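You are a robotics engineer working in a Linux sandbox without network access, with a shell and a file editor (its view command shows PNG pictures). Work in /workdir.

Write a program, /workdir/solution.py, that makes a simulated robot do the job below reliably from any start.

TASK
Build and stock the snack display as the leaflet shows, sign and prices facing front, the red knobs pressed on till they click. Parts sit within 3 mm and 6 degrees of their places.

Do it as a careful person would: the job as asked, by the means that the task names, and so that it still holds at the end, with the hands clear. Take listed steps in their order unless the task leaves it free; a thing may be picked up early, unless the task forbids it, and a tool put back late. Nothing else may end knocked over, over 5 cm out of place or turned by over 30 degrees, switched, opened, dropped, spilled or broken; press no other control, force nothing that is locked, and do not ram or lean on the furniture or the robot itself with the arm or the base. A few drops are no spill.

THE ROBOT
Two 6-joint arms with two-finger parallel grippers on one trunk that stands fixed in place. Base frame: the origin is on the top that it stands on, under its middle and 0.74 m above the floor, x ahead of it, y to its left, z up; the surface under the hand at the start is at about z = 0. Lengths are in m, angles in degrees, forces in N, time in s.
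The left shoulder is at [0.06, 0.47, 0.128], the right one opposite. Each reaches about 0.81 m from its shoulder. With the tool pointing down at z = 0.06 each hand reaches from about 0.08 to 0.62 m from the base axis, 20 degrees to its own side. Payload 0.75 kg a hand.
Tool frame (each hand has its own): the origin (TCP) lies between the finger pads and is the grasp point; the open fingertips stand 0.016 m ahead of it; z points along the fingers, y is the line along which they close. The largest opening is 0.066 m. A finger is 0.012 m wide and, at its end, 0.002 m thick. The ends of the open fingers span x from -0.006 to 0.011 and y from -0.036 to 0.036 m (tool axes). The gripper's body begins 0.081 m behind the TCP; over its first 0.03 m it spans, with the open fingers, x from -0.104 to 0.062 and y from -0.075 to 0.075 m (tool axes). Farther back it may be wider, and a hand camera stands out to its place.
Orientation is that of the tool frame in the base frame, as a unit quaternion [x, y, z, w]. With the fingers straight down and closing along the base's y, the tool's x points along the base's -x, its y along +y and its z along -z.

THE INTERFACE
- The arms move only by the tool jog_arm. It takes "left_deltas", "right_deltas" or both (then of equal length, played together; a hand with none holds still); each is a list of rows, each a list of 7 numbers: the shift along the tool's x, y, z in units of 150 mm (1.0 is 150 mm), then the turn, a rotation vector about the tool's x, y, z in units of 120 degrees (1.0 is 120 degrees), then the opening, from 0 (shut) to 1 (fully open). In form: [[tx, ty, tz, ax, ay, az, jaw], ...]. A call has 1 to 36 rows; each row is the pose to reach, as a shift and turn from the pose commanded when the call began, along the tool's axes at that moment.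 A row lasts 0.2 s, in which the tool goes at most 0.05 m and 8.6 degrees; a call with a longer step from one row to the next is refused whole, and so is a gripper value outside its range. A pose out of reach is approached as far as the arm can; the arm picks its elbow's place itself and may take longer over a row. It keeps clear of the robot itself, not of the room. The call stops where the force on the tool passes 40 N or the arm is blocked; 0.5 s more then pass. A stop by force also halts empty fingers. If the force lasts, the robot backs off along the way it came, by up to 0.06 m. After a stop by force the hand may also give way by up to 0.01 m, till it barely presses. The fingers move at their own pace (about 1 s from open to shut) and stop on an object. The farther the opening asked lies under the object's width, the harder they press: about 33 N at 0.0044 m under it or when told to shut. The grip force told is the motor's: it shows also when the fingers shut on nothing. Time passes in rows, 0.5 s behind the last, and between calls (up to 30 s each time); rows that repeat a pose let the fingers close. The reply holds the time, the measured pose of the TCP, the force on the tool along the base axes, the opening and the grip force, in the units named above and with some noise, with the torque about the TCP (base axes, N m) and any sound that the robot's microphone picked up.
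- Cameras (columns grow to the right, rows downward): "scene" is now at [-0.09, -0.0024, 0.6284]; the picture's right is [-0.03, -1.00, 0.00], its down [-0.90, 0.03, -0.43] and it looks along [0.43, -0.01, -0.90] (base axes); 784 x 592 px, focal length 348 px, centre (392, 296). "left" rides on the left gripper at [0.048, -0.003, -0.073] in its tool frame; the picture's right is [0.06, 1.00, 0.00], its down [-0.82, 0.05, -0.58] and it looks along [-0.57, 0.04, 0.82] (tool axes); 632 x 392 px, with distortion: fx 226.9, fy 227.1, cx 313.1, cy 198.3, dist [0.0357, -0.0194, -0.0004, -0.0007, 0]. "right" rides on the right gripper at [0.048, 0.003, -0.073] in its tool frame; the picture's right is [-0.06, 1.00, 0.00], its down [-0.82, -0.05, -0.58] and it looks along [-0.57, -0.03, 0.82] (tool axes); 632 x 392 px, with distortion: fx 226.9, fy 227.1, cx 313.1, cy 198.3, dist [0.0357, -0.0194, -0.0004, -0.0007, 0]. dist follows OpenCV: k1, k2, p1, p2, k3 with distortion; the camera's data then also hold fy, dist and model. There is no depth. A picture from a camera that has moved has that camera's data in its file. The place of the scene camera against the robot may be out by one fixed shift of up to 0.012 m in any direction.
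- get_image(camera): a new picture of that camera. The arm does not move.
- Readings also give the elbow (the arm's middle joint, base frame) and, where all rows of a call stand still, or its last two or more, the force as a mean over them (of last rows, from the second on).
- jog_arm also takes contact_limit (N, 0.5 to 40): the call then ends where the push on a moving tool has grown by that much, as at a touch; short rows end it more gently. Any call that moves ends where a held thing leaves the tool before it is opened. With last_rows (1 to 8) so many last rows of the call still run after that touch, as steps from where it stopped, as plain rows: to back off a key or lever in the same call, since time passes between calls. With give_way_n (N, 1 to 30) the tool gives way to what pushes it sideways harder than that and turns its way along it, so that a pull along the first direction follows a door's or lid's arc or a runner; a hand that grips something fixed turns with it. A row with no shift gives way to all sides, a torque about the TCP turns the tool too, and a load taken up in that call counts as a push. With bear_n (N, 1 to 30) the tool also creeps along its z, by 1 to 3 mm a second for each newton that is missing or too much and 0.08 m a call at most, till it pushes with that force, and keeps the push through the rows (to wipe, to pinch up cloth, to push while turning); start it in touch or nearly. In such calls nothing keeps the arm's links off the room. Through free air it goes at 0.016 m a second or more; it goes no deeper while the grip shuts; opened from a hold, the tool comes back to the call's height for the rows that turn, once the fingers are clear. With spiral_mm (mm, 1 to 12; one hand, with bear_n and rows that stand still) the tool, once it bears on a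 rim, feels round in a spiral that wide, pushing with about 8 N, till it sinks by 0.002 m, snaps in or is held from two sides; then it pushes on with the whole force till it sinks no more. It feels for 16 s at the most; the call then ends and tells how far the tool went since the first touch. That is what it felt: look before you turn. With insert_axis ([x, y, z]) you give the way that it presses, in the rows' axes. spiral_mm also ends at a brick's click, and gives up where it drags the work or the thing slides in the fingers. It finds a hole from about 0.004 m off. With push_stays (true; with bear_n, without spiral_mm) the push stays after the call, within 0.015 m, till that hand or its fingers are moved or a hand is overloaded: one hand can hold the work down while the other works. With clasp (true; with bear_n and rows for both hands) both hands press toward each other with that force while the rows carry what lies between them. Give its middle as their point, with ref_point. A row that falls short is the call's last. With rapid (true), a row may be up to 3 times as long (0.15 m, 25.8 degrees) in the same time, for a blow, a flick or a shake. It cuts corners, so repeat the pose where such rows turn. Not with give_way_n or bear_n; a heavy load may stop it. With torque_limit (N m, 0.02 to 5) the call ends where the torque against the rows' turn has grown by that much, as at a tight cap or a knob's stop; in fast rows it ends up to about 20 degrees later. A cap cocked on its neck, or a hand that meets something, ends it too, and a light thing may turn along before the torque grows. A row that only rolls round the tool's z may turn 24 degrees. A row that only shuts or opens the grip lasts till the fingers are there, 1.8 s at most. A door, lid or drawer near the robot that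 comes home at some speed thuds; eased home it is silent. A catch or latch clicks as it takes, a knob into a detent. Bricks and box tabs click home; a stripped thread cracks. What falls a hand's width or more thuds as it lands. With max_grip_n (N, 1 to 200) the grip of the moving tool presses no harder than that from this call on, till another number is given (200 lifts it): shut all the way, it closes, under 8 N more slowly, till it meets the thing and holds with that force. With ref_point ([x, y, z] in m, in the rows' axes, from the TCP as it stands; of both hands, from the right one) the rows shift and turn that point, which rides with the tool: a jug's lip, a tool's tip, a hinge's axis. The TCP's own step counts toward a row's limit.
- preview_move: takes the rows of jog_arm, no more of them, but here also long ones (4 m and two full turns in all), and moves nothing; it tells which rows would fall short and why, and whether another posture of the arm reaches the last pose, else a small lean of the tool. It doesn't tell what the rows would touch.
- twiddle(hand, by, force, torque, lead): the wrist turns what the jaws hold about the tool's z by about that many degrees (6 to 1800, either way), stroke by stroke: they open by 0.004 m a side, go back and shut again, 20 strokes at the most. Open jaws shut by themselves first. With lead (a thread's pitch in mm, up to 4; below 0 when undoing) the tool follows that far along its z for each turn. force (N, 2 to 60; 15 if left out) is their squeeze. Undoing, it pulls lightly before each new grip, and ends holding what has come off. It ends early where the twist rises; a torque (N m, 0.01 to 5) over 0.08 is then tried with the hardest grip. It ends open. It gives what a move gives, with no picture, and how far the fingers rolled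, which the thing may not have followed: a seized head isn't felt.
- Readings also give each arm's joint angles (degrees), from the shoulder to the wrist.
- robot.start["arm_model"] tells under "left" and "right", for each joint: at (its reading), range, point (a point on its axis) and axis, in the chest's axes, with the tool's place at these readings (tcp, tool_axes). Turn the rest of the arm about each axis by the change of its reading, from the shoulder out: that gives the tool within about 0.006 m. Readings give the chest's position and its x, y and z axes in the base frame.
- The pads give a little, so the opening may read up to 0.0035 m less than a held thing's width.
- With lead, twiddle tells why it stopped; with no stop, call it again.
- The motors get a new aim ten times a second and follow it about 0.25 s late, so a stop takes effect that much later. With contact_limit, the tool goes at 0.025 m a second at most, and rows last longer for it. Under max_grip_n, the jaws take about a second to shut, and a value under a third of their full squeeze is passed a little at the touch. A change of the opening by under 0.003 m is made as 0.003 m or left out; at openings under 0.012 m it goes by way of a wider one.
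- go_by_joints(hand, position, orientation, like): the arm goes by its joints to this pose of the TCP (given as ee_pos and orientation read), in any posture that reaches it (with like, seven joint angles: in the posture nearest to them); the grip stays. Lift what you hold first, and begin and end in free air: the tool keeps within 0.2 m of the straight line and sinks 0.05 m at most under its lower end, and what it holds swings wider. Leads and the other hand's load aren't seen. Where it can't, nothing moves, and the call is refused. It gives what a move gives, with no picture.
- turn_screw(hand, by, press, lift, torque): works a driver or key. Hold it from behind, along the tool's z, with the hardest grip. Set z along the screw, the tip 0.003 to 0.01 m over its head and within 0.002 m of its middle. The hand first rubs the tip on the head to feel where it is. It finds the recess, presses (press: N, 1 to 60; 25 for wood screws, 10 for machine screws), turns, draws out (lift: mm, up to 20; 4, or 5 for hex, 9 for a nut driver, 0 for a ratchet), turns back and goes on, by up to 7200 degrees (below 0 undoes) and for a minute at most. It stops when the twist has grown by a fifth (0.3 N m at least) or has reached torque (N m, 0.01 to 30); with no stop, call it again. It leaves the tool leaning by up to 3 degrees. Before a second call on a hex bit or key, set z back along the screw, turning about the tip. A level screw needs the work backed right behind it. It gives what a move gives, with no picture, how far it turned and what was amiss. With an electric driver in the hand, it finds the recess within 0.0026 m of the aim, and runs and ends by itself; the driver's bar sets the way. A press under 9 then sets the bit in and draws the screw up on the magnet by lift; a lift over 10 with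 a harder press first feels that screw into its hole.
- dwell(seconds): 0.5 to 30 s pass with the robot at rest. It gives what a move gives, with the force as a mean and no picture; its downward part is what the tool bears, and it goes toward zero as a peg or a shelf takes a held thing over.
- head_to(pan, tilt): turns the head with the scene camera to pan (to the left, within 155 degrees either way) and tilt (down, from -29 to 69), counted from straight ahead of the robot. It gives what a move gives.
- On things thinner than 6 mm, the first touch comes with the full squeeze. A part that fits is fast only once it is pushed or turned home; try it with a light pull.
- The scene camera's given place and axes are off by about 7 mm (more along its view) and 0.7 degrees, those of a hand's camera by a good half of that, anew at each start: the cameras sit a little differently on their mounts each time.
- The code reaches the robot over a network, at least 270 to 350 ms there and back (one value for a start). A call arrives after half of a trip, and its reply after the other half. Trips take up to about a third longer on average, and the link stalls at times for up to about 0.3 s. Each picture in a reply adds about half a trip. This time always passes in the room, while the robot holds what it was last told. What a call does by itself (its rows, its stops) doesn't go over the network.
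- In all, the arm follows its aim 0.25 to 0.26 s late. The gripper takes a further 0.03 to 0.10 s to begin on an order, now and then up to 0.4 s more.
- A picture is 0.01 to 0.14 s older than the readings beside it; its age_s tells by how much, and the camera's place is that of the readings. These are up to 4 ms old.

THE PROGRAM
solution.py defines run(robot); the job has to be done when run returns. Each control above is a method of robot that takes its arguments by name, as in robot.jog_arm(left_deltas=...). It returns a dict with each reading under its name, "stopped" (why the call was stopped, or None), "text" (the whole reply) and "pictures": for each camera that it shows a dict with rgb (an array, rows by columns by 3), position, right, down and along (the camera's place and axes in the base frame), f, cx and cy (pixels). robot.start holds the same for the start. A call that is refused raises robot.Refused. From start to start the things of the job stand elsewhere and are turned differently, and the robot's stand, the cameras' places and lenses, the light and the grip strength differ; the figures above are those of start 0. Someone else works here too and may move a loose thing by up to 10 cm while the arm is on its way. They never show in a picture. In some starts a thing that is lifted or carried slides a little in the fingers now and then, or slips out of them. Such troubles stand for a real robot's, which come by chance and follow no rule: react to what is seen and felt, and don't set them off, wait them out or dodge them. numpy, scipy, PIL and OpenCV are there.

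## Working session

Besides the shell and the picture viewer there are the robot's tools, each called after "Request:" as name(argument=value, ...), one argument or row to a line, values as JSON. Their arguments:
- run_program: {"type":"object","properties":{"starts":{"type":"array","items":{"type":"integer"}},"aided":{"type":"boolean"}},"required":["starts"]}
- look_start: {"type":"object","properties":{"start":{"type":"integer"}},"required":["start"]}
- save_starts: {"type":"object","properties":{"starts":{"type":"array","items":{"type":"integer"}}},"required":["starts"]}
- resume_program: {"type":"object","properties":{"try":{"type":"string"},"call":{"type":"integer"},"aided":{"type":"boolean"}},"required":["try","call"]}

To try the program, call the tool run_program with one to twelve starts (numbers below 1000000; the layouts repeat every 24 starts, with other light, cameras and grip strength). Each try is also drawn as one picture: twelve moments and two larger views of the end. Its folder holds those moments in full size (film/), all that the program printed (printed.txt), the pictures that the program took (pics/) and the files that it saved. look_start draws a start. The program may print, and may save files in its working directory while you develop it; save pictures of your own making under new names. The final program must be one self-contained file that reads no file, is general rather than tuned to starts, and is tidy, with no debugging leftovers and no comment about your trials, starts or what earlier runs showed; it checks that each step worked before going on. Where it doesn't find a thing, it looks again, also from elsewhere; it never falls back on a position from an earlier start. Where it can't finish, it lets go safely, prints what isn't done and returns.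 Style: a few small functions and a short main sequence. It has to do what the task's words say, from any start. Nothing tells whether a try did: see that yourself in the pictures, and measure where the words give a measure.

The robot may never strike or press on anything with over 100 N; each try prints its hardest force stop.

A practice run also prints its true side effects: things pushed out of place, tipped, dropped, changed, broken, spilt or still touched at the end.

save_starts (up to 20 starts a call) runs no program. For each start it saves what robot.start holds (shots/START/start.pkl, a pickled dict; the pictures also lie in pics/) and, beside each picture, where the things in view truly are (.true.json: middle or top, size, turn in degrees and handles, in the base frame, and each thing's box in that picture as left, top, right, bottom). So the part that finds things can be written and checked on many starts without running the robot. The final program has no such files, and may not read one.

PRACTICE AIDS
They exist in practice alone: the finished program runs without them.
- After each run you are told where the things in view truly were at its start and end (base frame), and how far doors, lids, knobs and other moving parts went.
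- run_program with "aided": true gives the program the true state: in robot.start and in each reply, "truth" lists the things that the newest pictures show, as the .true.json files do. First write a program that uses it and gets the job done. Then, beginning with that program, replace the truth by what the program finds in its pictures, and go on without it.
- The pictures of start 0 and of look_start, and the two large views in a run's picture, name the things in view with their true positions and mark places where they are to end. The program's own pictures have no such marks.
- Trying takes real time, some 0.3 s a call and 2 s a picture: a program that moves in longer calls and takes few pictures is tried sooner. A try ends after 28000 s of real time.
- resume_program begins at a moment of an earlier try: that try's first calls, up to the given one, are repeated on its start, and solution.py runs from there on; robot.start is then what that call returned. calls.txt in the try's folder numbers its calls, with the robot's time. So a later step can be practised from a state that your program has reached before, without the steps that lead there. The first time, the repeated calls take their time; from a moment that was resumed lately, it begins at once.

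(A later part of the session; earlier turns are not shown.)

```bash
cd /workdir && cat src/h_job.py
```

```text
# ---------------------------------------------------------------- the job

class Seat:
    """Where a part goes in. Its mouth lies amid one or two points (mm) of the parts that bear it; it sinks by depth from there."""

    def __init__(self, name, kind, bearers, depth, colour=None):
        self.name, self.kind, self.bearers, self.depth, self.colour = name, kind, bearers, depth * MM, colour
        self.part = None

    def mouth(self, world):
        points = np.array([carry(seat.part.pose(), np.array([point]) * MM)[0] for seat, point in self.bearers])
        T = world.plinth.pose()
        along = T[:3, :3].T @ (points[-1] - points[0])
        T[:3, 3] = points.mean(0)
        return T @ spin(Z, np.arctan2(along[Y], along[X] + 1e-9))

    def takes(self, part):
        return part.kind == self.kind and self.colour in (None, part.colour) and not part.seated

    def home(self, world):
        return self.mouth(world) @ shift(z=-self.depth)


def leaflet_steps(world):
    """The seats, in the order of the leaflet."""
    plinth, hands = Seat('plinth', 'plinth', [], 0), {'left': -1, 'right': 1}
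    plinth.part = world.plinth
    masts = [Seat(f'{name} mast', 'mast', [(plinth, (s * MAST_X, MAST_Y, PLATE))], SOCKET) for name, s in hands.items()]
    header = Seat('header', 'header', [(mast, (0, 0, 208)) for mast in masts], 65.5)
    knobs = [Seat(f'{name} knob', 'knob', [(mast, (0, 0, 208))], 10) for name, mast in zip(hands, masts)]
    risers = [Seat(f'{name} riser', 'riser', [(plinth, (s * PEG_X, REAR_ROW, 36))], 14) for name, s in hands.items()]
    shelves = {'lower': Seat('lower shelf', 'shelf', [(plinth, (s * PEG_X, FRONT_ROW, 36)) for s in (-1, 1)], 14),
               'upper': Seat('upper shelf', 'shelf', [(riser, (0, 0, 54)) for riser in risers], 14)}
    bags = [Seat(f'{row} {colour} bag', 'bag', [(shelves[row], (COLUMNS[colour] + s * 26, 0, 24)) for s in (-1, 1)], 16, colour)
            for row in ('upper', 'lower') for colour in ('green', 'pink', 'blue')]
    tags = [Seat(f'{colour} tag', 'tag', [(plinth, (x, TAG_ROW, PLATE))], 12, colour) for colour, x in COLUMNS.items()]
    return masts + [header] + knobs + risers + list(shelves.values()) + bags + tags


DOWN = -np.eye(3)[Z]
SLIP = np.diag(np.square([4 * MM, 0.5 * MM, 4 * MM, 1.5 * DEG, 6 * DEG, 1.5 * DEG]))
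LOOKOUTS = np.array([(x, y, 0.02) for x in (0.1, 0.3, 0.52) for y in (-0.38, -0.13, 0.13, 0.38)])


def choose(world, seat):
    """The part for a seat, and its next move."""
    moves, trouble = [], Trouble(f'no {seat.kind} is to be seen')
    for part in filter(seat.takes, world.known()):
        try:
            moves.append((part, plan_move(world, part, seat.home(world), seat.depth + 8 * MM)))
        except Trouble as error:
            trouble = error
    if not moves:
        raise trouble
    return min(moves, key=lambda entry: entry[1].cost)


def sits(part, home):
    off = step_of(inv(home) @ part.pose())
    return norm(off[:3]) < 3 * MM and norm(off[3:5 + bool(part.shape.turns)]) < 5 * DEG


class Insertion:
    """Rolls a held part into its seat; where it stands on the rim, lifts it and tries again a little aside."""

    def __init__(self, job, arm, seat, turn):
        self.job, self.world, self.arm, self.part, self.seat, self.turn = job, job.world, arm, arm.load, seat, turn
        self.supports = list({bearer.part for bearer, _ in seat.bearers} | {self.world.plinth})
        self.aside = np.eye(4)
        self.way = best_entry(self.world, arm.side, self.part, arm.grip.width, self.place)

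    def place(self, T):
        """The pose of the hand that holds the part at T over the mouth."""
        return self.seat.mouth(self.world) @ self.aside @ T @ self.turn @ inv(self.part.local)

    def where(self):
        return step_of(inv(self.seat.mouth(self.world) @ self.aside) @ self.part.pose() @ inv(self.turn))

    def look(self):
        verdicts = self.job.look(self.arm, self.part, *self.supports)
        if {verdicts.get(support) for support in self.supports} - {None} == {False}:
            raise Trouble(f'the place for the {self.part} is not where it was')

    def come_over(self):
        """Stops where the load does not hide the seat yet."""
        T = self.place(shift(z=10 * MM) @ self.way[0])
        beside = shift(*unit(T[:3, X] * [1, 1, 0]) * -30 * MM) @ T
        clear = Route(self.world, self.arm.side, self.arm.grip.width, self.part, 0).gaps(inverse(self.arm.side, beside)[None])[0] > 8 * MM
        self.arm.travel(beside if self.part.kind == 'knob' and clear and within_limits(self.arm.tool.reading_for(beside)) else T)
        self.look()

    def line_up(self, extra=0.0):
        """Comes down to the mouth the way the entry goes on, which takes up the joints' slack."""
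        arm, lift = self.arm, shift(z=max(0, 6 * MM - self.where()[Z])) @ self.arm.tool.pose()
        first, second = (self.place(shift(z=extra) @ T) for T in self.way[:2])
        arm.must_follow(arm.line(lift, 5 * MM) + arm.line(first, start=lift) + [arm.tool.reading_for(second)], 0.6, ease=False)
        if not extra:
            self.look()
        return norm(self.where()[:3] - self.way[1, :3, 3]) < 2.2 * MM

    def roll_in(self):
        for k, station in enumerate(self.way[2:], 2):
            if self.arm.step(self.place(station), free=k == 2) or self.where()[Z] > max(station[Z, 3] + 5 * MM, -1.5 * MM):
                return False
        self.look()
        return self.where()[Z] < -3 * MM and norm(self.where()[3:5]) < (2 if self.part.kind in ('header', 'shelf') else 7) * DEG

    def sink(self):
        self.aside = np.eye(4)
        self.arm.follow(self.arm.line(self.place(shift(z=-self.seat.depth - MM))), 0.7, ease=False, free=False, contact_limit=25)
        return self.where()[Z] < -0.55 * self.seat.depth - 0.4 * max(0, self.seat.depth - 20 * MM)

    def click(self):
        heard = any('snap' in self.arm.press(force).get('heard', '') for force in (14, 20, 26, 32))
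        self.arm.press(1)
        return heard

    def run(self):
        self.come_over()
        self.line_up(8 * MM)
        for attempt in range(8):
            self.aside = shift(*RANDOM.normal(0, 0.25 * MM * min(attempt, 5), 3) * [1, 1, 0.6])
            any(self.line_up() for _ in range(3))
            if self.roll_in() and (self.click() if self.part.kind == 'knob' else self.sink()):
                return
        raise Trouble(f'the {self.part} does not go in')


class Job:
    def __init__(self, robot):
        self.robot, start = robot, robot.start
        self.world = World({side: joints_in(start, side) for side in SIDES}, start['pictures'])
        self.arms = {side: Arm(robot, self.world, side) for side in SIDES}
        self.seats = leaflet_steps(self.world)
        for side in SIDES:
            self.world.align_camera(self.world.picture(side, start['pictures'][side]))

    def snap(self, camera):
        return self.world.picture(camera, self.robot.get_image(camera=camera)['pictures'][camera])

    def look(self, arm, *subjects):
        """Takes a picture from a hand, and tells which of the subjects are where they are thought to be."""
        for part in subjects:
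            if part is arm.load:
                part.loosen(SLIP / 64, arm.tool.pose())
            else:
                part.loosen(doubt(0.3, 0.15, 0.15, 0.2) if part.parent else doubt(0.3, 0, 0, 0.2), shift(*part.middle()))
        picture = self.snap(arm.side)
        verdicts = self.world.track(picture, subjects)
        for slip in (1, 4):
            if verdicts.get(arm.load) is False:
                arm.load.loosen(slip * SLIP, arm.tool.pose())
                verdicts[arm.load] = self.world.confirm(picture, arm.load)
        return verdicts

    def check(self, arm, part):
        if self.look(arm, part).get(part) is False:
            part.doubted = True
            raise Trouble(f'the {part} is not where it was')

    def glance(self):
        """Checks the loose parts with the scene camera, and finds those that have moved."""
        world, picture = self.world, self.snap('scene')
        for part in world.loose():
            part.loosen(doubt(0.5, 0, 0, 0.3), shift(*part.middle()))
        verdicts = world.track(picture, world.loose())
        for part in world.parts:
            if not part.parent and not verdicts.get(part) and (part in verdicts or not part.known):
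                detect(world, picture, part)
            if not world.leaflet_foot and (foot := find_leaflet(world, picture)) is not None:
                world.leaflet_foot = picture, foot

    def survey(self, floor=0.075):
        for arm in self.arms.values():
            arm.park(floor)
        self.glance()

    def views(self, target, count, toward=None):
        """Takes a hand to views of a point, one after the other; the nearer hand goes first."""
        for side in sorted(SIDES, key=lambda side: norm(shoulder(side) - target)):
            for T in viewpoints(self.world, side, target, count, toward):
                arm = self.use(side)
                arm.travel(T)
                yield arm

    def search(self, part):
        """Looks from a hand where a part was seen last, and then all over the table."""
        last = part.middle() * [1, 1, 0.2]
        for target in [last, last] + sorted(LOOKOUTS, key=lambda lookout: norm(lookout - last)):
            for arm in itertools.islice(self.views(target, 1), 1):
                picture = self.snap(arm.side)
                if (self.world.track(picture, [part]).get(part) or detect(self.world, picture, part)) and norm(part.middle() - arm.tool.pose()[:3, 3]) < 0.33:
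                    part.doubted = False
                    return
        raise Trouble(f'the {part} is not to be found')

    def read_print(self, part):
        views = self.views(part.middle(), 2, part.pose()[:3, Y])
        while part.print_votes < 1 and (arm := next(views, None)):
            self.check(arm, part)
        if part.print_votes < 0.3:
            raise Trouble(f'the print on the {part} is not to be seen')

    def begin(self):
        """Finds all parts, and looks at the plinth from several sides, which tells how the arms' readings are off."""
        for arm in self.arms.values():
            arm.rise()
        self.robot.head_to(pan=0, tilt=58)
        self.survey(0.22)
        if not self.world.plinth.known:
            raise Trouble('the plinth is not to be seen')
        for arm in self.views(self.world.plinth.middle(), 3):
            self.check(arm, self.world.plinth)
        self.find_all()

    def find_all(self):
        for part in self.world.parts:
            if not part.parent and (part.doubted or not part.known):
                self.search(part)

    def use(self, side):
        """Gets the other arm out of the way of this one."""
        self.arms['left' if side == 'right' else 'right'].park()
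        return self.arms[side]

    def pick(self, arm, part, move):
        def grasp(back=0.0):
            return part.pose() @ move.pick_turn @ move.grip.pose @ shift(z=-back)

        facing = part.pose()[:3, Y]
        arm.fingers(opening_for(move.grip.width, PICK_PLAY))
        arm.travel(grasp(move.grip.back))
        self.check(arm, part)
        if facing @ part.pose()[:3, Y] < 0.9 and part.shape.turns:
            raise Trouble(f'the {part} is turned another way')
        if norm(arm.tool.pose()[:3, 3] - grasp(move.grip.back)[:3, 3]) > 25 * MM:
            arm.must_follow(arm.line(grasp(move.grip.back)))
            self.check(arm, part)
        arm.approach(grasp(), grasp()[:3, Z] * move.grip.back, 1.8 * MM)
        arm.take(part, move)
        arm.must_follow(arm.line(shift(z=LIFT * (2.2 if part.pose()[Z, 3] > 0.14 else 1)) @ arm.tool.pose()))
        self.look(arm, part)

    def set_down(self, arm, move):
        """Leaves the load at a spot on the table."""
        def over(height):
            return shift(z=height) @ move.spot @ move.put_turn @ inv(part.local)

        part = arm.load
        arm.travel(over(LIFT))
        self.look(arm, part)
        arm.approach(over(3 * MM), DOWN * 15 * MM, 4 * MM, ease=False)
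        arm.step(over(-2 * MM), free=False)
        arm.release(PICK_PLAY)
        part.turn(inv(move.put_turn))
        part.attach(None)
        part.loosen(doubt(1.5, 1.5, 3, 2))
        T = part.pose()
        part.pin(None, shift(*T[:2, 3]) @ spin(Z, np.arctan2(T[Y, X], T[X, X])), doubt(50, 0.2, 0.15, 50))
        arm.back_off()
        self.check(arm, part)

    def leave(self, arm, seat):
        """Lets go of a part in its seat, and checks that it sits there."""
        world, part = self.world, arm.load
        home = inv(world.plinth.pose()) @ seat.home(world)
        arm.release(widest_play(world, arm.side, part, arm.grip))
        part.reset(world.plinth, home, doubt(1, 3, 2, 2))
        part.seated, seat.part = True, part
        arm.back_off()
        views = itertools.islice(self.views(part.middle(), 2), 2)
        while not ((seen := self.look(arm, part, world.plinth).get(part)) and sits(part, seat.home(world))):
            part.loosen(doubt(2, 4, 4, 4))
            if not (arm := next(views, None)):
                part.attach(None)
                part.seated, part.doubted, seat.part = False, not seen, None
                raise Trouble(f'the {part} does not sit in its place')
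        part.pin(world.plinth, inv(world.plinth.pose()) @ seat.home(world), doubt(0.4, 0.4, 0.3, 0.5))

    def install(self, seat):
        """Brings a part to a seat, setting it down to grip it anew as often as that takes."""
        self.glance()
        if seat.kind in PRINTS:
            for part in filter(seat.takes, self.world.known()):
                self.read_print(part)
        for _ in range(5):
            if seat.part:
                return
            part, move = choose(self.world, seat)
            arm = self.use(move.side)
            self.pick(arm, part, move)
            if move.spot is None:
                Insertion(self, arm, seat, move.put_turn).run()
                self.leave(arm, seat)
            else:
                self.set_down(arm, move)
        if not seat.part:
            raise Trouble(f'the {seat.kind} does not get nearer to its place')

    def recover(self):
        """Empties the hands, and finds out anew where everything is."""
        for arm in self.arms.values():
            arm.settle()
        self.glance()
        self.survey()
        for arm in self.arms.values():
            if arm.load:
                self.set_down(arm, plan_rest(self.world, arm.load, arm.side, arm.grip))
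        self.find_all()

    def persist(self, step, *arguments, tries=6):
        for attempt in range(tries):
            try:
                if attempt:
                    self.recover()
                return step(*arguments)
            except (Trouble, self.robot.Refused) as trouble:
                print(f'Trouble: {trouble}')
        raise Trouble('it does not work')

    def build(self):
        for seat in self.seats:
            self.persist(self.install, seat)
        self.survey()


def run(robot):
    job = Job(robot)
    job.persist(job.begin)
    job.build()
```

```bash
cd /workdir && cat src/a_geometry.py src/b_parts.py src/c_belief.py
```

```text
"""Builds and stocks the snack display.

All parts are known solids. Their outlines are fitted to the pictures, and one Kalman filter keeps the
poses of the parts together with the errors of the arms and cameras. Every part is then picked, measured
in the fingers, lined up over its seat, let in and checked, in the order of the leaflet.
"""
import contextlib
import copy
import itertools

import cv2
import numpy as np
from scipy.spatial.transform import Rotation

MM, DEG = 0.001, np.pi / 180
X, Y, Z = 0, 1, 2
RANDOM = np.random.default_rng(1)


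class Trouble(Exception):
    """A step did not work."""


# ---------------------------------------------------------------- poses (4 x 4, also in stacks)

def spin(axis, angle):
    T = np.zeros(np.shape(angle) + (4, 4)) + np.eye(4)
    i, j = (axis + 1) % 3, (axis + 2) % 3
    T[..., i, i] = T[..., j, j] = np.cos(angle)
    T[..., j, i], T[..., i, j] = np.sin(angle), -np.sin(angle)
    return T


def shift(x=0.0, y=0.0, z=0.0):
    p = np.stack(np.broadcast_arrays(x, y, z), -1)
    T = np.zeros(p.shape[:-1] + (4, 4)) + np.eye(4)
    T[..., :3, 3] = p
    return T


def pose(rotation, position):
    T = shift(*position)
    T[:3, :3] = rotation.as_matrix()
    return T


def inv(T):
    U = T.copy()
    U[..., :3, :3] = np.swapaxes(T[..., :3, :3], -1, -2)
    U[..., :3, 3:] = -U[..., :3, :3] @ T[..., :3, 3:]
    return U


def carry(T, points):
    return points @ np.swapaxes(T[..., :3, :3], -1, -2) + T[..., None, :3, 3]


def motion(step):
    """The pose reached by a shift and a rotation vector."""
    T = shift(*np.moveaxis(step[..., :3], -1, 0))
    T[..., :3, :3] = Rotation.from_rotvec(step[..., 3:]).as_matrix()
    return T


def step_of(T):
    return np.concatenate([T[..., :3, 3], Rotation.from_matrix(T[..., :3, :3]).as_rotvec()], -1)


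def adjoint(T):
    """Takes a small motion from the axes of T into the axes that T is given in."""
    R = T[:3, :3]
    return np.block([[R, np.cross(T[:3, 3], R.T).T], [np.zeros((3, 3)), R]])


def norm(v):
    return np.linalg.norm(v, axis=-1)


def unit(v):
    return v / (norm(v)[..., None] + 1e-12)


# ---------------------------------------------------------------- the arms

SIDES = {'left': 1.0, 'right': -1.0}
UPPER_ARM, CRANK, FOREARM, HAND = np.hypot(0.3, 0.06), np.arctan2(0.06, 0.3), 0.3, 0.1998
JOINT_AXES = (Z, Y, Y, Z, Y, Z)
JOINT_LOW = np.array([-55, -60, 23, -168, 12, -168]) * DEG
JOINT_HIGH = np.array([74.5, 66, 146, 168, 118, 168]) * DEG
OPENING = 0.066


def shoulder(side):
    return np.array([0.06, 0.47 * SIDES[side], 0.128])


def links(side, q):
    """The frames of the six joints and of the tool."""
    offsets = (shoulder(side), (0, 0, 0), (0.06, 0, 0.3), (0, 0, FOREARM), (0, 0, 0), (0, 0, 0))
    frames = [np.eye(4)]
    for k, (offset, axis) in enumerate(zip(offsets, JOINT_AXES)):
        frames.append(frames[-1] @ shift(*offset) @ spin(axis, q[..., k] * (-SIDES[side] if axis == Z else 1)))
    return frames[1:] + [frames[-1] @ shift(z=HAND)]


def forward(side, q):
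    return links(side, q)[-1]


def inverse(side, T):
    """The joint angles for tool poses; not a number beyond the arm's length."""
    wrist = T[..., :3, 3] - HAND * T[..., :3, Z] - shoulder(side)
    heading = np.arctan2(wrist[..., Y], wrist[..., X])
    cosine = (norm(wrist) ** 2 - UPPER_ARM ** 2 - FOREARM ** 2) / (2 * UPPER_ARM * FOREARM)
    elbow = np.arccos(np.where(abs(cosine) <= 1, cosine, np.nan))
    lift = np.arctan2(norm(wrist[..., :2]), wrist[..., Z]) - np.arctan2(FOREARM * np.sin(elbow), UPPER_ARM + FOREARM * cosine)
    M = spin(Y, -lift - elbow) @ spin(Z, -heading) @ T
    mirror = -SIDES[side]
    return np.stack([mirror * heading, lift - CRANK, elbow + CRANK, mirror * np.arctan2(M[..., Y, Z], M[..., X, Z]),
                     np.arccos(np.clip(M[..., Z, Z], -1, 1)), mirror * np.arctan2(M[..., Z, Y], -M[..., Z, X])], -1)


def joint_motions(side, q):
    """Column k: the motion, in base axes, of all that joint k carries."""
    return np.stack([adjoint(frame)[:, 3 + axis] * (-SIDES[side] if axis == Z else 1)
                     for frame, axis in zip(links(side, q), JOINT_AXES)], 1)


def within_limits(q):
    return np.all((q > JOINT_LOW) & (q < JOINT_HIGH), -1)


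# ---------------------------------------------------------------- the parts (mm; origin under the middle, front towards -y)

def disc(radius, x=0, y=0, corners=24):
    angles = np.arange(corners) * 2 * np.pi / corners
    return np.c_[x + radius * np.cos(angles), y + radius * np.sin(angles)]


def rect(width, depth, x=0, y=0, radius=0):
    corners = np.array([[1, 1], [-1, 1], [-1, -1], [1, -1]]) * [width / 2 - radius, depth / 2 - radius] + [x, y]
    if not radius:
        return corners
    return np.vstack([c + disc(radius, corners=16)[np.arange(4 * k, 4 * k + 5) % 16] for k, c in enumerate(corners)])


def prism(ring, low, high):
    return [(ring, low), (ring, high)]


def lathe(profile, x=0, y=0):
    return [(disc(radius, x, y, 24 if profile[0][0] > 5 else 12), z) for radius, z in profile]


def ball(radius, top):
    return lathe([(radius * np.cos(a), top - radius + radius * np.sin(a)) for a in np.r_[-60:76:15, 87] * DEG])


def block(width, depth, low, high, x=0, y=0, radius=0):
    """A box with rounded upright edges: middle, half sizes, radius."""
    return np.array([x, y, (low + high) / 2, width / 2, depth / 2, (high - low) / 2, radius]) * MM


def post(radius, low, high, x=0, y=0):
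    return block(2 * radius, 2 * radius, low, high, x, y, radius)


def faces_of(rings):
    """The corners of a convex solid, ring by ring, and the outward normals under, between and over the rings."""
    corners = np.array([np.c_[ring, np.full(len(ring), z)] for ring, z in rings]) * MM
    along = np.roll(corners, -1, 1) - corners
    cap = np.tile([0.0, 0.0, 1.0], (1, corners.shape[1], 1))
    return corners, np.concatenate([-cap, unit(np.cross(along[:-1] + along[1:], corners[1:] - corners[:-1])), cap])


class Shape:
    """Convex solids and the rims of holes, as points along their edges; blocks stand in for them in collisions."""

    def __init__(self, solids, rims=(), blocks=(), turns=2, tan=()):
        self.blocks, self.turns, self.planes, self.hulls = np.array(blocks), turns, [], []
        edges, painted = [], []
        for k, rings in enumerate(solids):
            corners, normals = faces_of(rings)
            sides = normals[1:-1]
            for edge in ((corners, np.roll(corners, -1, 1), normals[:-1], normals[1:]),
                         (corners[:-1], corners[1:], sides, np.roll(sides, 1, 1))):
                edges.append(np.stack(edge, -2).reshape(-1, 4, 3))
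                painted += [k not in tan] * len(edges[-1])
            flat = normals.reshape(-1, 3)
            self.planes.append(np.unique(np.c_[flat, (flat @ corners.reshape(-1, 3).T).max(1)].round(6), axis=0))
            self.hulls.append(corners.reshape(-1, 3))
        for ring, z in rims:
            corners, normals = faces_of(prism(ring, z, z + 1))
            edges.append(np.stack([corners[0], np.roll(corners[0], -1, 0), normals[-1], normals[-1]], 1))
            painted += [False] * len(ring)
        self.sample(np.vstack(edges), np.array(painted))
        self.corners = np.vstack(self.hulls)
        self.middle = (self.corners.min(0) + self.corners.max(0)) / 2
        self.outline = self.points[np.unique(np.round(self.points / (12 * MM)), axis=0, return_index=True)[1]]

    def sample(self, edges, painted):
        span = edges[:, 1] - edges[:, 0]
        counts = np.ceil(norm(span) / (1.5 * MM)).astype(int)
        k = np.repeat(np.arange(len(edges)), counts)
        share = np.concatenate([(np.arange(n) + 0.5) / n for n in counts])
        self.points, self.steps = edges[k, 0] + share[:, None] * span[k], span[k] / counts[k, None]
        self.normals, self.painted = edges[k, 2:], painted[k]
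        bend = (self.normals[:, 0] * self.normals[:, 1]).sum(1)
        self.sharp = (bend < 0.6) | ((bend > 0.9999) & (self.normals[:, 0, Z] > 0.9999))


PLATE, SOCKET, MAST_X, MAST_Y, PEG_X, FRONT_ROW, REAR_ROW, TAG_ROW, PITCH = 22, 12, 98, 78, 108, -36, 24, -82, 66
PEGS = [(s * PEG_X, y) for s in (-1, 1) for y in (FRONT_ROW, REAR_ROW)]
COLUMNS = {'pink': -PITCH, 'green': 0, 'blue': PITCH}
SHAPES = {
    'plinth': Shape([prism(rect(260, 204, radius=8), 2, PLATE)] + [lathe([(4, PLATE), (4, 33.5), (2.9, 36)], *at) for at in PEGS],
                    [(disc(12.6, s * MAST_X, MAST_Y), PLATE) for s in (-1, 1)] + [(rect(37.2, 15.2, x, TAG_ROW), PLATE) for x in COLUMNS.values()],
                    [block(260, 204, 0, PLATE)] + [post(4, PLATE, 36, *at) for at in PEGS], turns=1, tan=range(1, 5)),
    'mast': Shape([lathe([(12, 0), (12, 29)]), lathe([(9, 29), (9, 142.5)]), lathe([(6, 142.5), (6, 208)])], (),
                  [post(12, 0, 29), post(9, 29, 143), post(6, 143, 208)], turns=0),
    'header': Shape([prism(disc(11, s * MAST_X), 0, 55) for s in (-1, 1)] + [prism(rect(180, 6), 0, 55)],
                    [(disc(6.6, s * MAST_X), 55) for s in (-1, 1)],
                    [post(11, 0, 55, s * MAST_X) for s in (-1, 1)] + [block(180, 6, 0, 55)]),
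    'knob': Shape([lathe([(11, 0), (11, 11)]), ball(13.5, 32)], (), [post(13.5, 0, 32)], turns=0),
    'riser': Shape([lathe([(14, 0), (14, 40)]), lathe([(4, 40), (4, 51.5), (2.9, 54)])], (), [post(14, 0, 40), post(4, 40, 54)], turns=0),
    'shelf': Shape([prism(rect(240, 40, radius=4), 0, 24)],
                   [(disc(4.4, s * PEG_X, corners=12), 24) for s in (-1, 1)] + [(rect(53.2, 27.2, x), 24) for x in COLUMNS.values()],
                   [block(240, 40, 0, 24)]),
    'bag': Shape([[(rect(52, depth), z) for depth, z in ((26, 0), (26, 41), (19, 56), (3, 71))], prism(rect(52, 3), 71, 80)], (),
                 [block(52, 26, 0, 50), block(52, 21, 50, 62), block(52, 12, 62, 71), block(52, 4, 71, 80)]),
    'tag': Shape([prism(rect(36, 14), 0, 32)], (), [block(36, 14, 0, 32)]),
}
KIT = ([('plinth', 'black')] + [('header', 'yellow')] + 2 * [('shelf', 'white')] + [('bag', c) for c in COLUMNS for _ in (0, 1)]
       + [('tag', c) for c in COLUMNS] + 2 * [('knob', 'red')] + 2 * [('mast', 'tan')] + 2 * [('riser', 'tan')])


def fingers(width, whole=False):
    """The two fingers in the tool's axes, with or without their roots; only the edges that stand out against the room are kept."""
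    tip, root = ((-24.2, 23.3, 6.6, 28, -50), (0.1, 10.3, 0, 2, 15.7)), ((-29, 32, 7, 33, -72), (-24.2, 29, 6.6, 31, -48))
    shape = Shape([[(rect(b - a, outer - inner, (a + b) / 2, s * (width / MM + inner + outer) / 2), z) for a, b, inner, outer, z in sections]
                   for s in (-1, 1) for sections in (tip, root)[:1 + whole]], blocks=[block(20, 20, -50, 16)])
    shape.sharp[:] = False
    shape.normals[shape.points[:, Z] < np.where(shape.points[:, X] < 0, -48, -20) * MM] = 0
    return shape
# ---------------------------------------------------------------- what is believed: one Kalman filter over all frames

class Filter:
    """The covariance of the errors of all frames, each of which owns six or more slots."""

    SIZE = 200

    def __init__(self):
        self.cov, self.frames, self.used = np.zeros((self.SIZE, self.SIZE)), [], 0

    def enrol(self, frame, count):
        self.frames.append(frame)
        self.used += count
        return slice(self.used - count, self.used)

    def update(self, rows, information, pull):
        """Takes in a measurement of rows @ errors, in information form."""
        spread = self.cov @ rows.T
        gain = spread @ np.linalg.inv(np.eye(len(rows)) + information @ rows @ spread)
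        self.cov -= gain @ information @ spread.T
        self.cov = (self.cov + self.cov.T) / 2
        errors = gain @ pull
        for frame in self.frames:
            frame.correct(errors)

    def relation(self, frame, viewer):
        """The pose of frame as seen from viewer, how it depends on the errors, and its covariance."""
        T = frame.pose()
        rows = adjoint(inv(T)) @ (frame.sensitivity() - (viewer.sensitivity() if viewer else 0))
        return inv(viewer.pose()) @ T if viewer else T, rows, rows @ self.cov @ rows.T


def doubt(xy, z, tilt, yaw):
    """A covariance from standard deviations in mm and degrees."""
    return np.diag(np.square([xy * MM, xy * MM, z * MM, tilt * DEG, tilt * DEG, yaw * DEG]))


class Frame:
    """An uncertain pose on a parent frame, or in the room."""

    def __init__(self, belief, parent, local, cov):
        self.belief, self.parent, self.local = belief, parent, local
        self.slots = belief.enrol(self, 6)
        self.loosen(cov)

    def base(self):
        return self.parent.pose() if self.parent else np.eye(4)

    def inherited(self):
        return self.parent.sensitivity() if self.parent else np.zeros((6, Filter.SIZE))

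    def pose(self):
        return self.base() @ self.local

    def sensitivity(self):
        rows = self.inherited()
        rows[:, self.slots] += adjoint(self.pose())
        return rows

    def correct(self, errors):
        self.local = self.local @ motion(errors[self.slots])

    def loosen(self, cov, axes=None):
        """Adds doubt, given along the frame's own axes or along those of a pose in the room."""
        A = np.eye(6) if axes is None else adjoint(inv(self.pose()) @ axes)
        self.belief.cov[self.slots, self.slots] += A @ cov @ A.T

    def fade(self, share):
        self.belief.cov[self.slots] *= share
        self.belief.cov[:, self.slots] *= share

    def reset(self, parent, local, cov, axes=None):
        self.parent, self.local = parent, local
        self.fade(0)
        self.loosen(cov, axes)

    def turn(self, T):
        """Names the frame's axes anew, as the part's symmetry allows."""
        change = np.eye(Filter.SIZE)
        change[self.slots, self.slots] = adjoint(inv(T))
        self.local, self.belief.cov = self.local @ T, change @ self.belief.cov @ change.T

    def attach(self, parent):
        """Lets the frame ride on another parent from now on."""
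        local, rows, _ = self.belief.relation(self, parent)
        change = np.eye(Filter.SIZE)
        change[self.slots] = rows
        self.belief.cov = change @ self.belief.cov @ change.T
        self.parent, self.local = parent, local

    def pin(self, viewer, target, cov):
        """Takes in that the frame stands at the target pose on viewer, within cov."""
        T, rows, _ = self.belief.relation(self, viewer)
        information = np.linalg.inv(cov)
        self.belief.update(rows, information, information @ step_of(inv(T) @ target))


class Tool(Frame):
    """The true pose of a hand: each joint is off by a constant and sags with its load; a small rest changes with posture."""

    REST = doubt(0.6, 0.6, 0.2, 0.2)

    def __init__(self, belief, side, q):
        self.side, self.q, self.faults = side, q, np.zeros(12)
        super().__init__(belief, None, np.eye(4), self.REST)
        self.fault_slots = slice(belief.used, belief.used + 12)
        belief.used += 12
        belief.cov[self.fault_slots, self.fault_slots] = np.diag(np.square(np.r_[1, 1, 1, 1.8, 1.8, 1.8, 0, 0.15, 0.2, 0.5, 0.5, 0] * DEG))

    def influence(self, q):
        frames, motions = links(self.side, q), joint_motions(self.side, q)
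        weights = [(6, frames[2]), (6, frames[4]), (5, frames[5] @ shift(z=0.1))]
        load = sum(newtons * np.r_[0, 0, -1, np.cross(T[:3, 3], [0, 0, -1])] @ motions * (np.arange(6) < carriers)
                   for (newtons, T), carriers in zip(weights, (2, 3, 6)))
        return np.c_[np.eye(6), np.diag(load)]

    def offsets(self, q):
        return self.influence(q) @ self.faults

    def base(self):
        return forward(self.side, self.q + self.offsets(self.q))

    def inherited(self):
        rows = np.zeros((6, Filter.SIZE))
        rows[:, self.fault_slots] = joint_motions(self.side, self.q) @ self.influence(self.q)
        return rows

    def correct(self, errors):
        super().correct(errors)
        self.faults = self.faults + errors[self.fault_slots]

    def move_to(self, q):
        share = np.exp(-norm(q - self.q) / (50 * DEG))
        self.q, self.local = q, motion(share * step_of(self.local))
        self.fade(share)
        self.loosen((1 - share ** 2) * self.REST)

    def reading_for(self, T):
        """The joint readings at which the hand truly stands at T."""
        q = inverse(self.side, T @ inv(self.local))
        return q - self.offsets(q - self.offsets(q))


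class Part(Frame):
    def __init__(self, belief, kind, colour):
        super().__init__(belief, None, np.eye(4), np.zeros((6, 6)))
        self.kind, self.colour, self.shape = kind, colour, SHAPES[kind]
        self.known, self.doubted, self.seated, self.print_votes = False, False, False, 0.0

    def __str__(self):
        return f'{self.colour} {self.kind}' if self.colour in COLUMNS else self.kind

    def middle(self):
        return carry(self.pose(), self.shape.middle[None])[0]

    def stand(self, T, xy, yaw):
        """Puts the part on the table, with doubt only about where and how turned."""
        self.known, self.seated, self.print_votes, self.parent, self.local = True, False, 0.0, None, T
        self.reset(None, T, doubt(xy, 0.2, 0.15, yaw), shift(*self.middle()))
```

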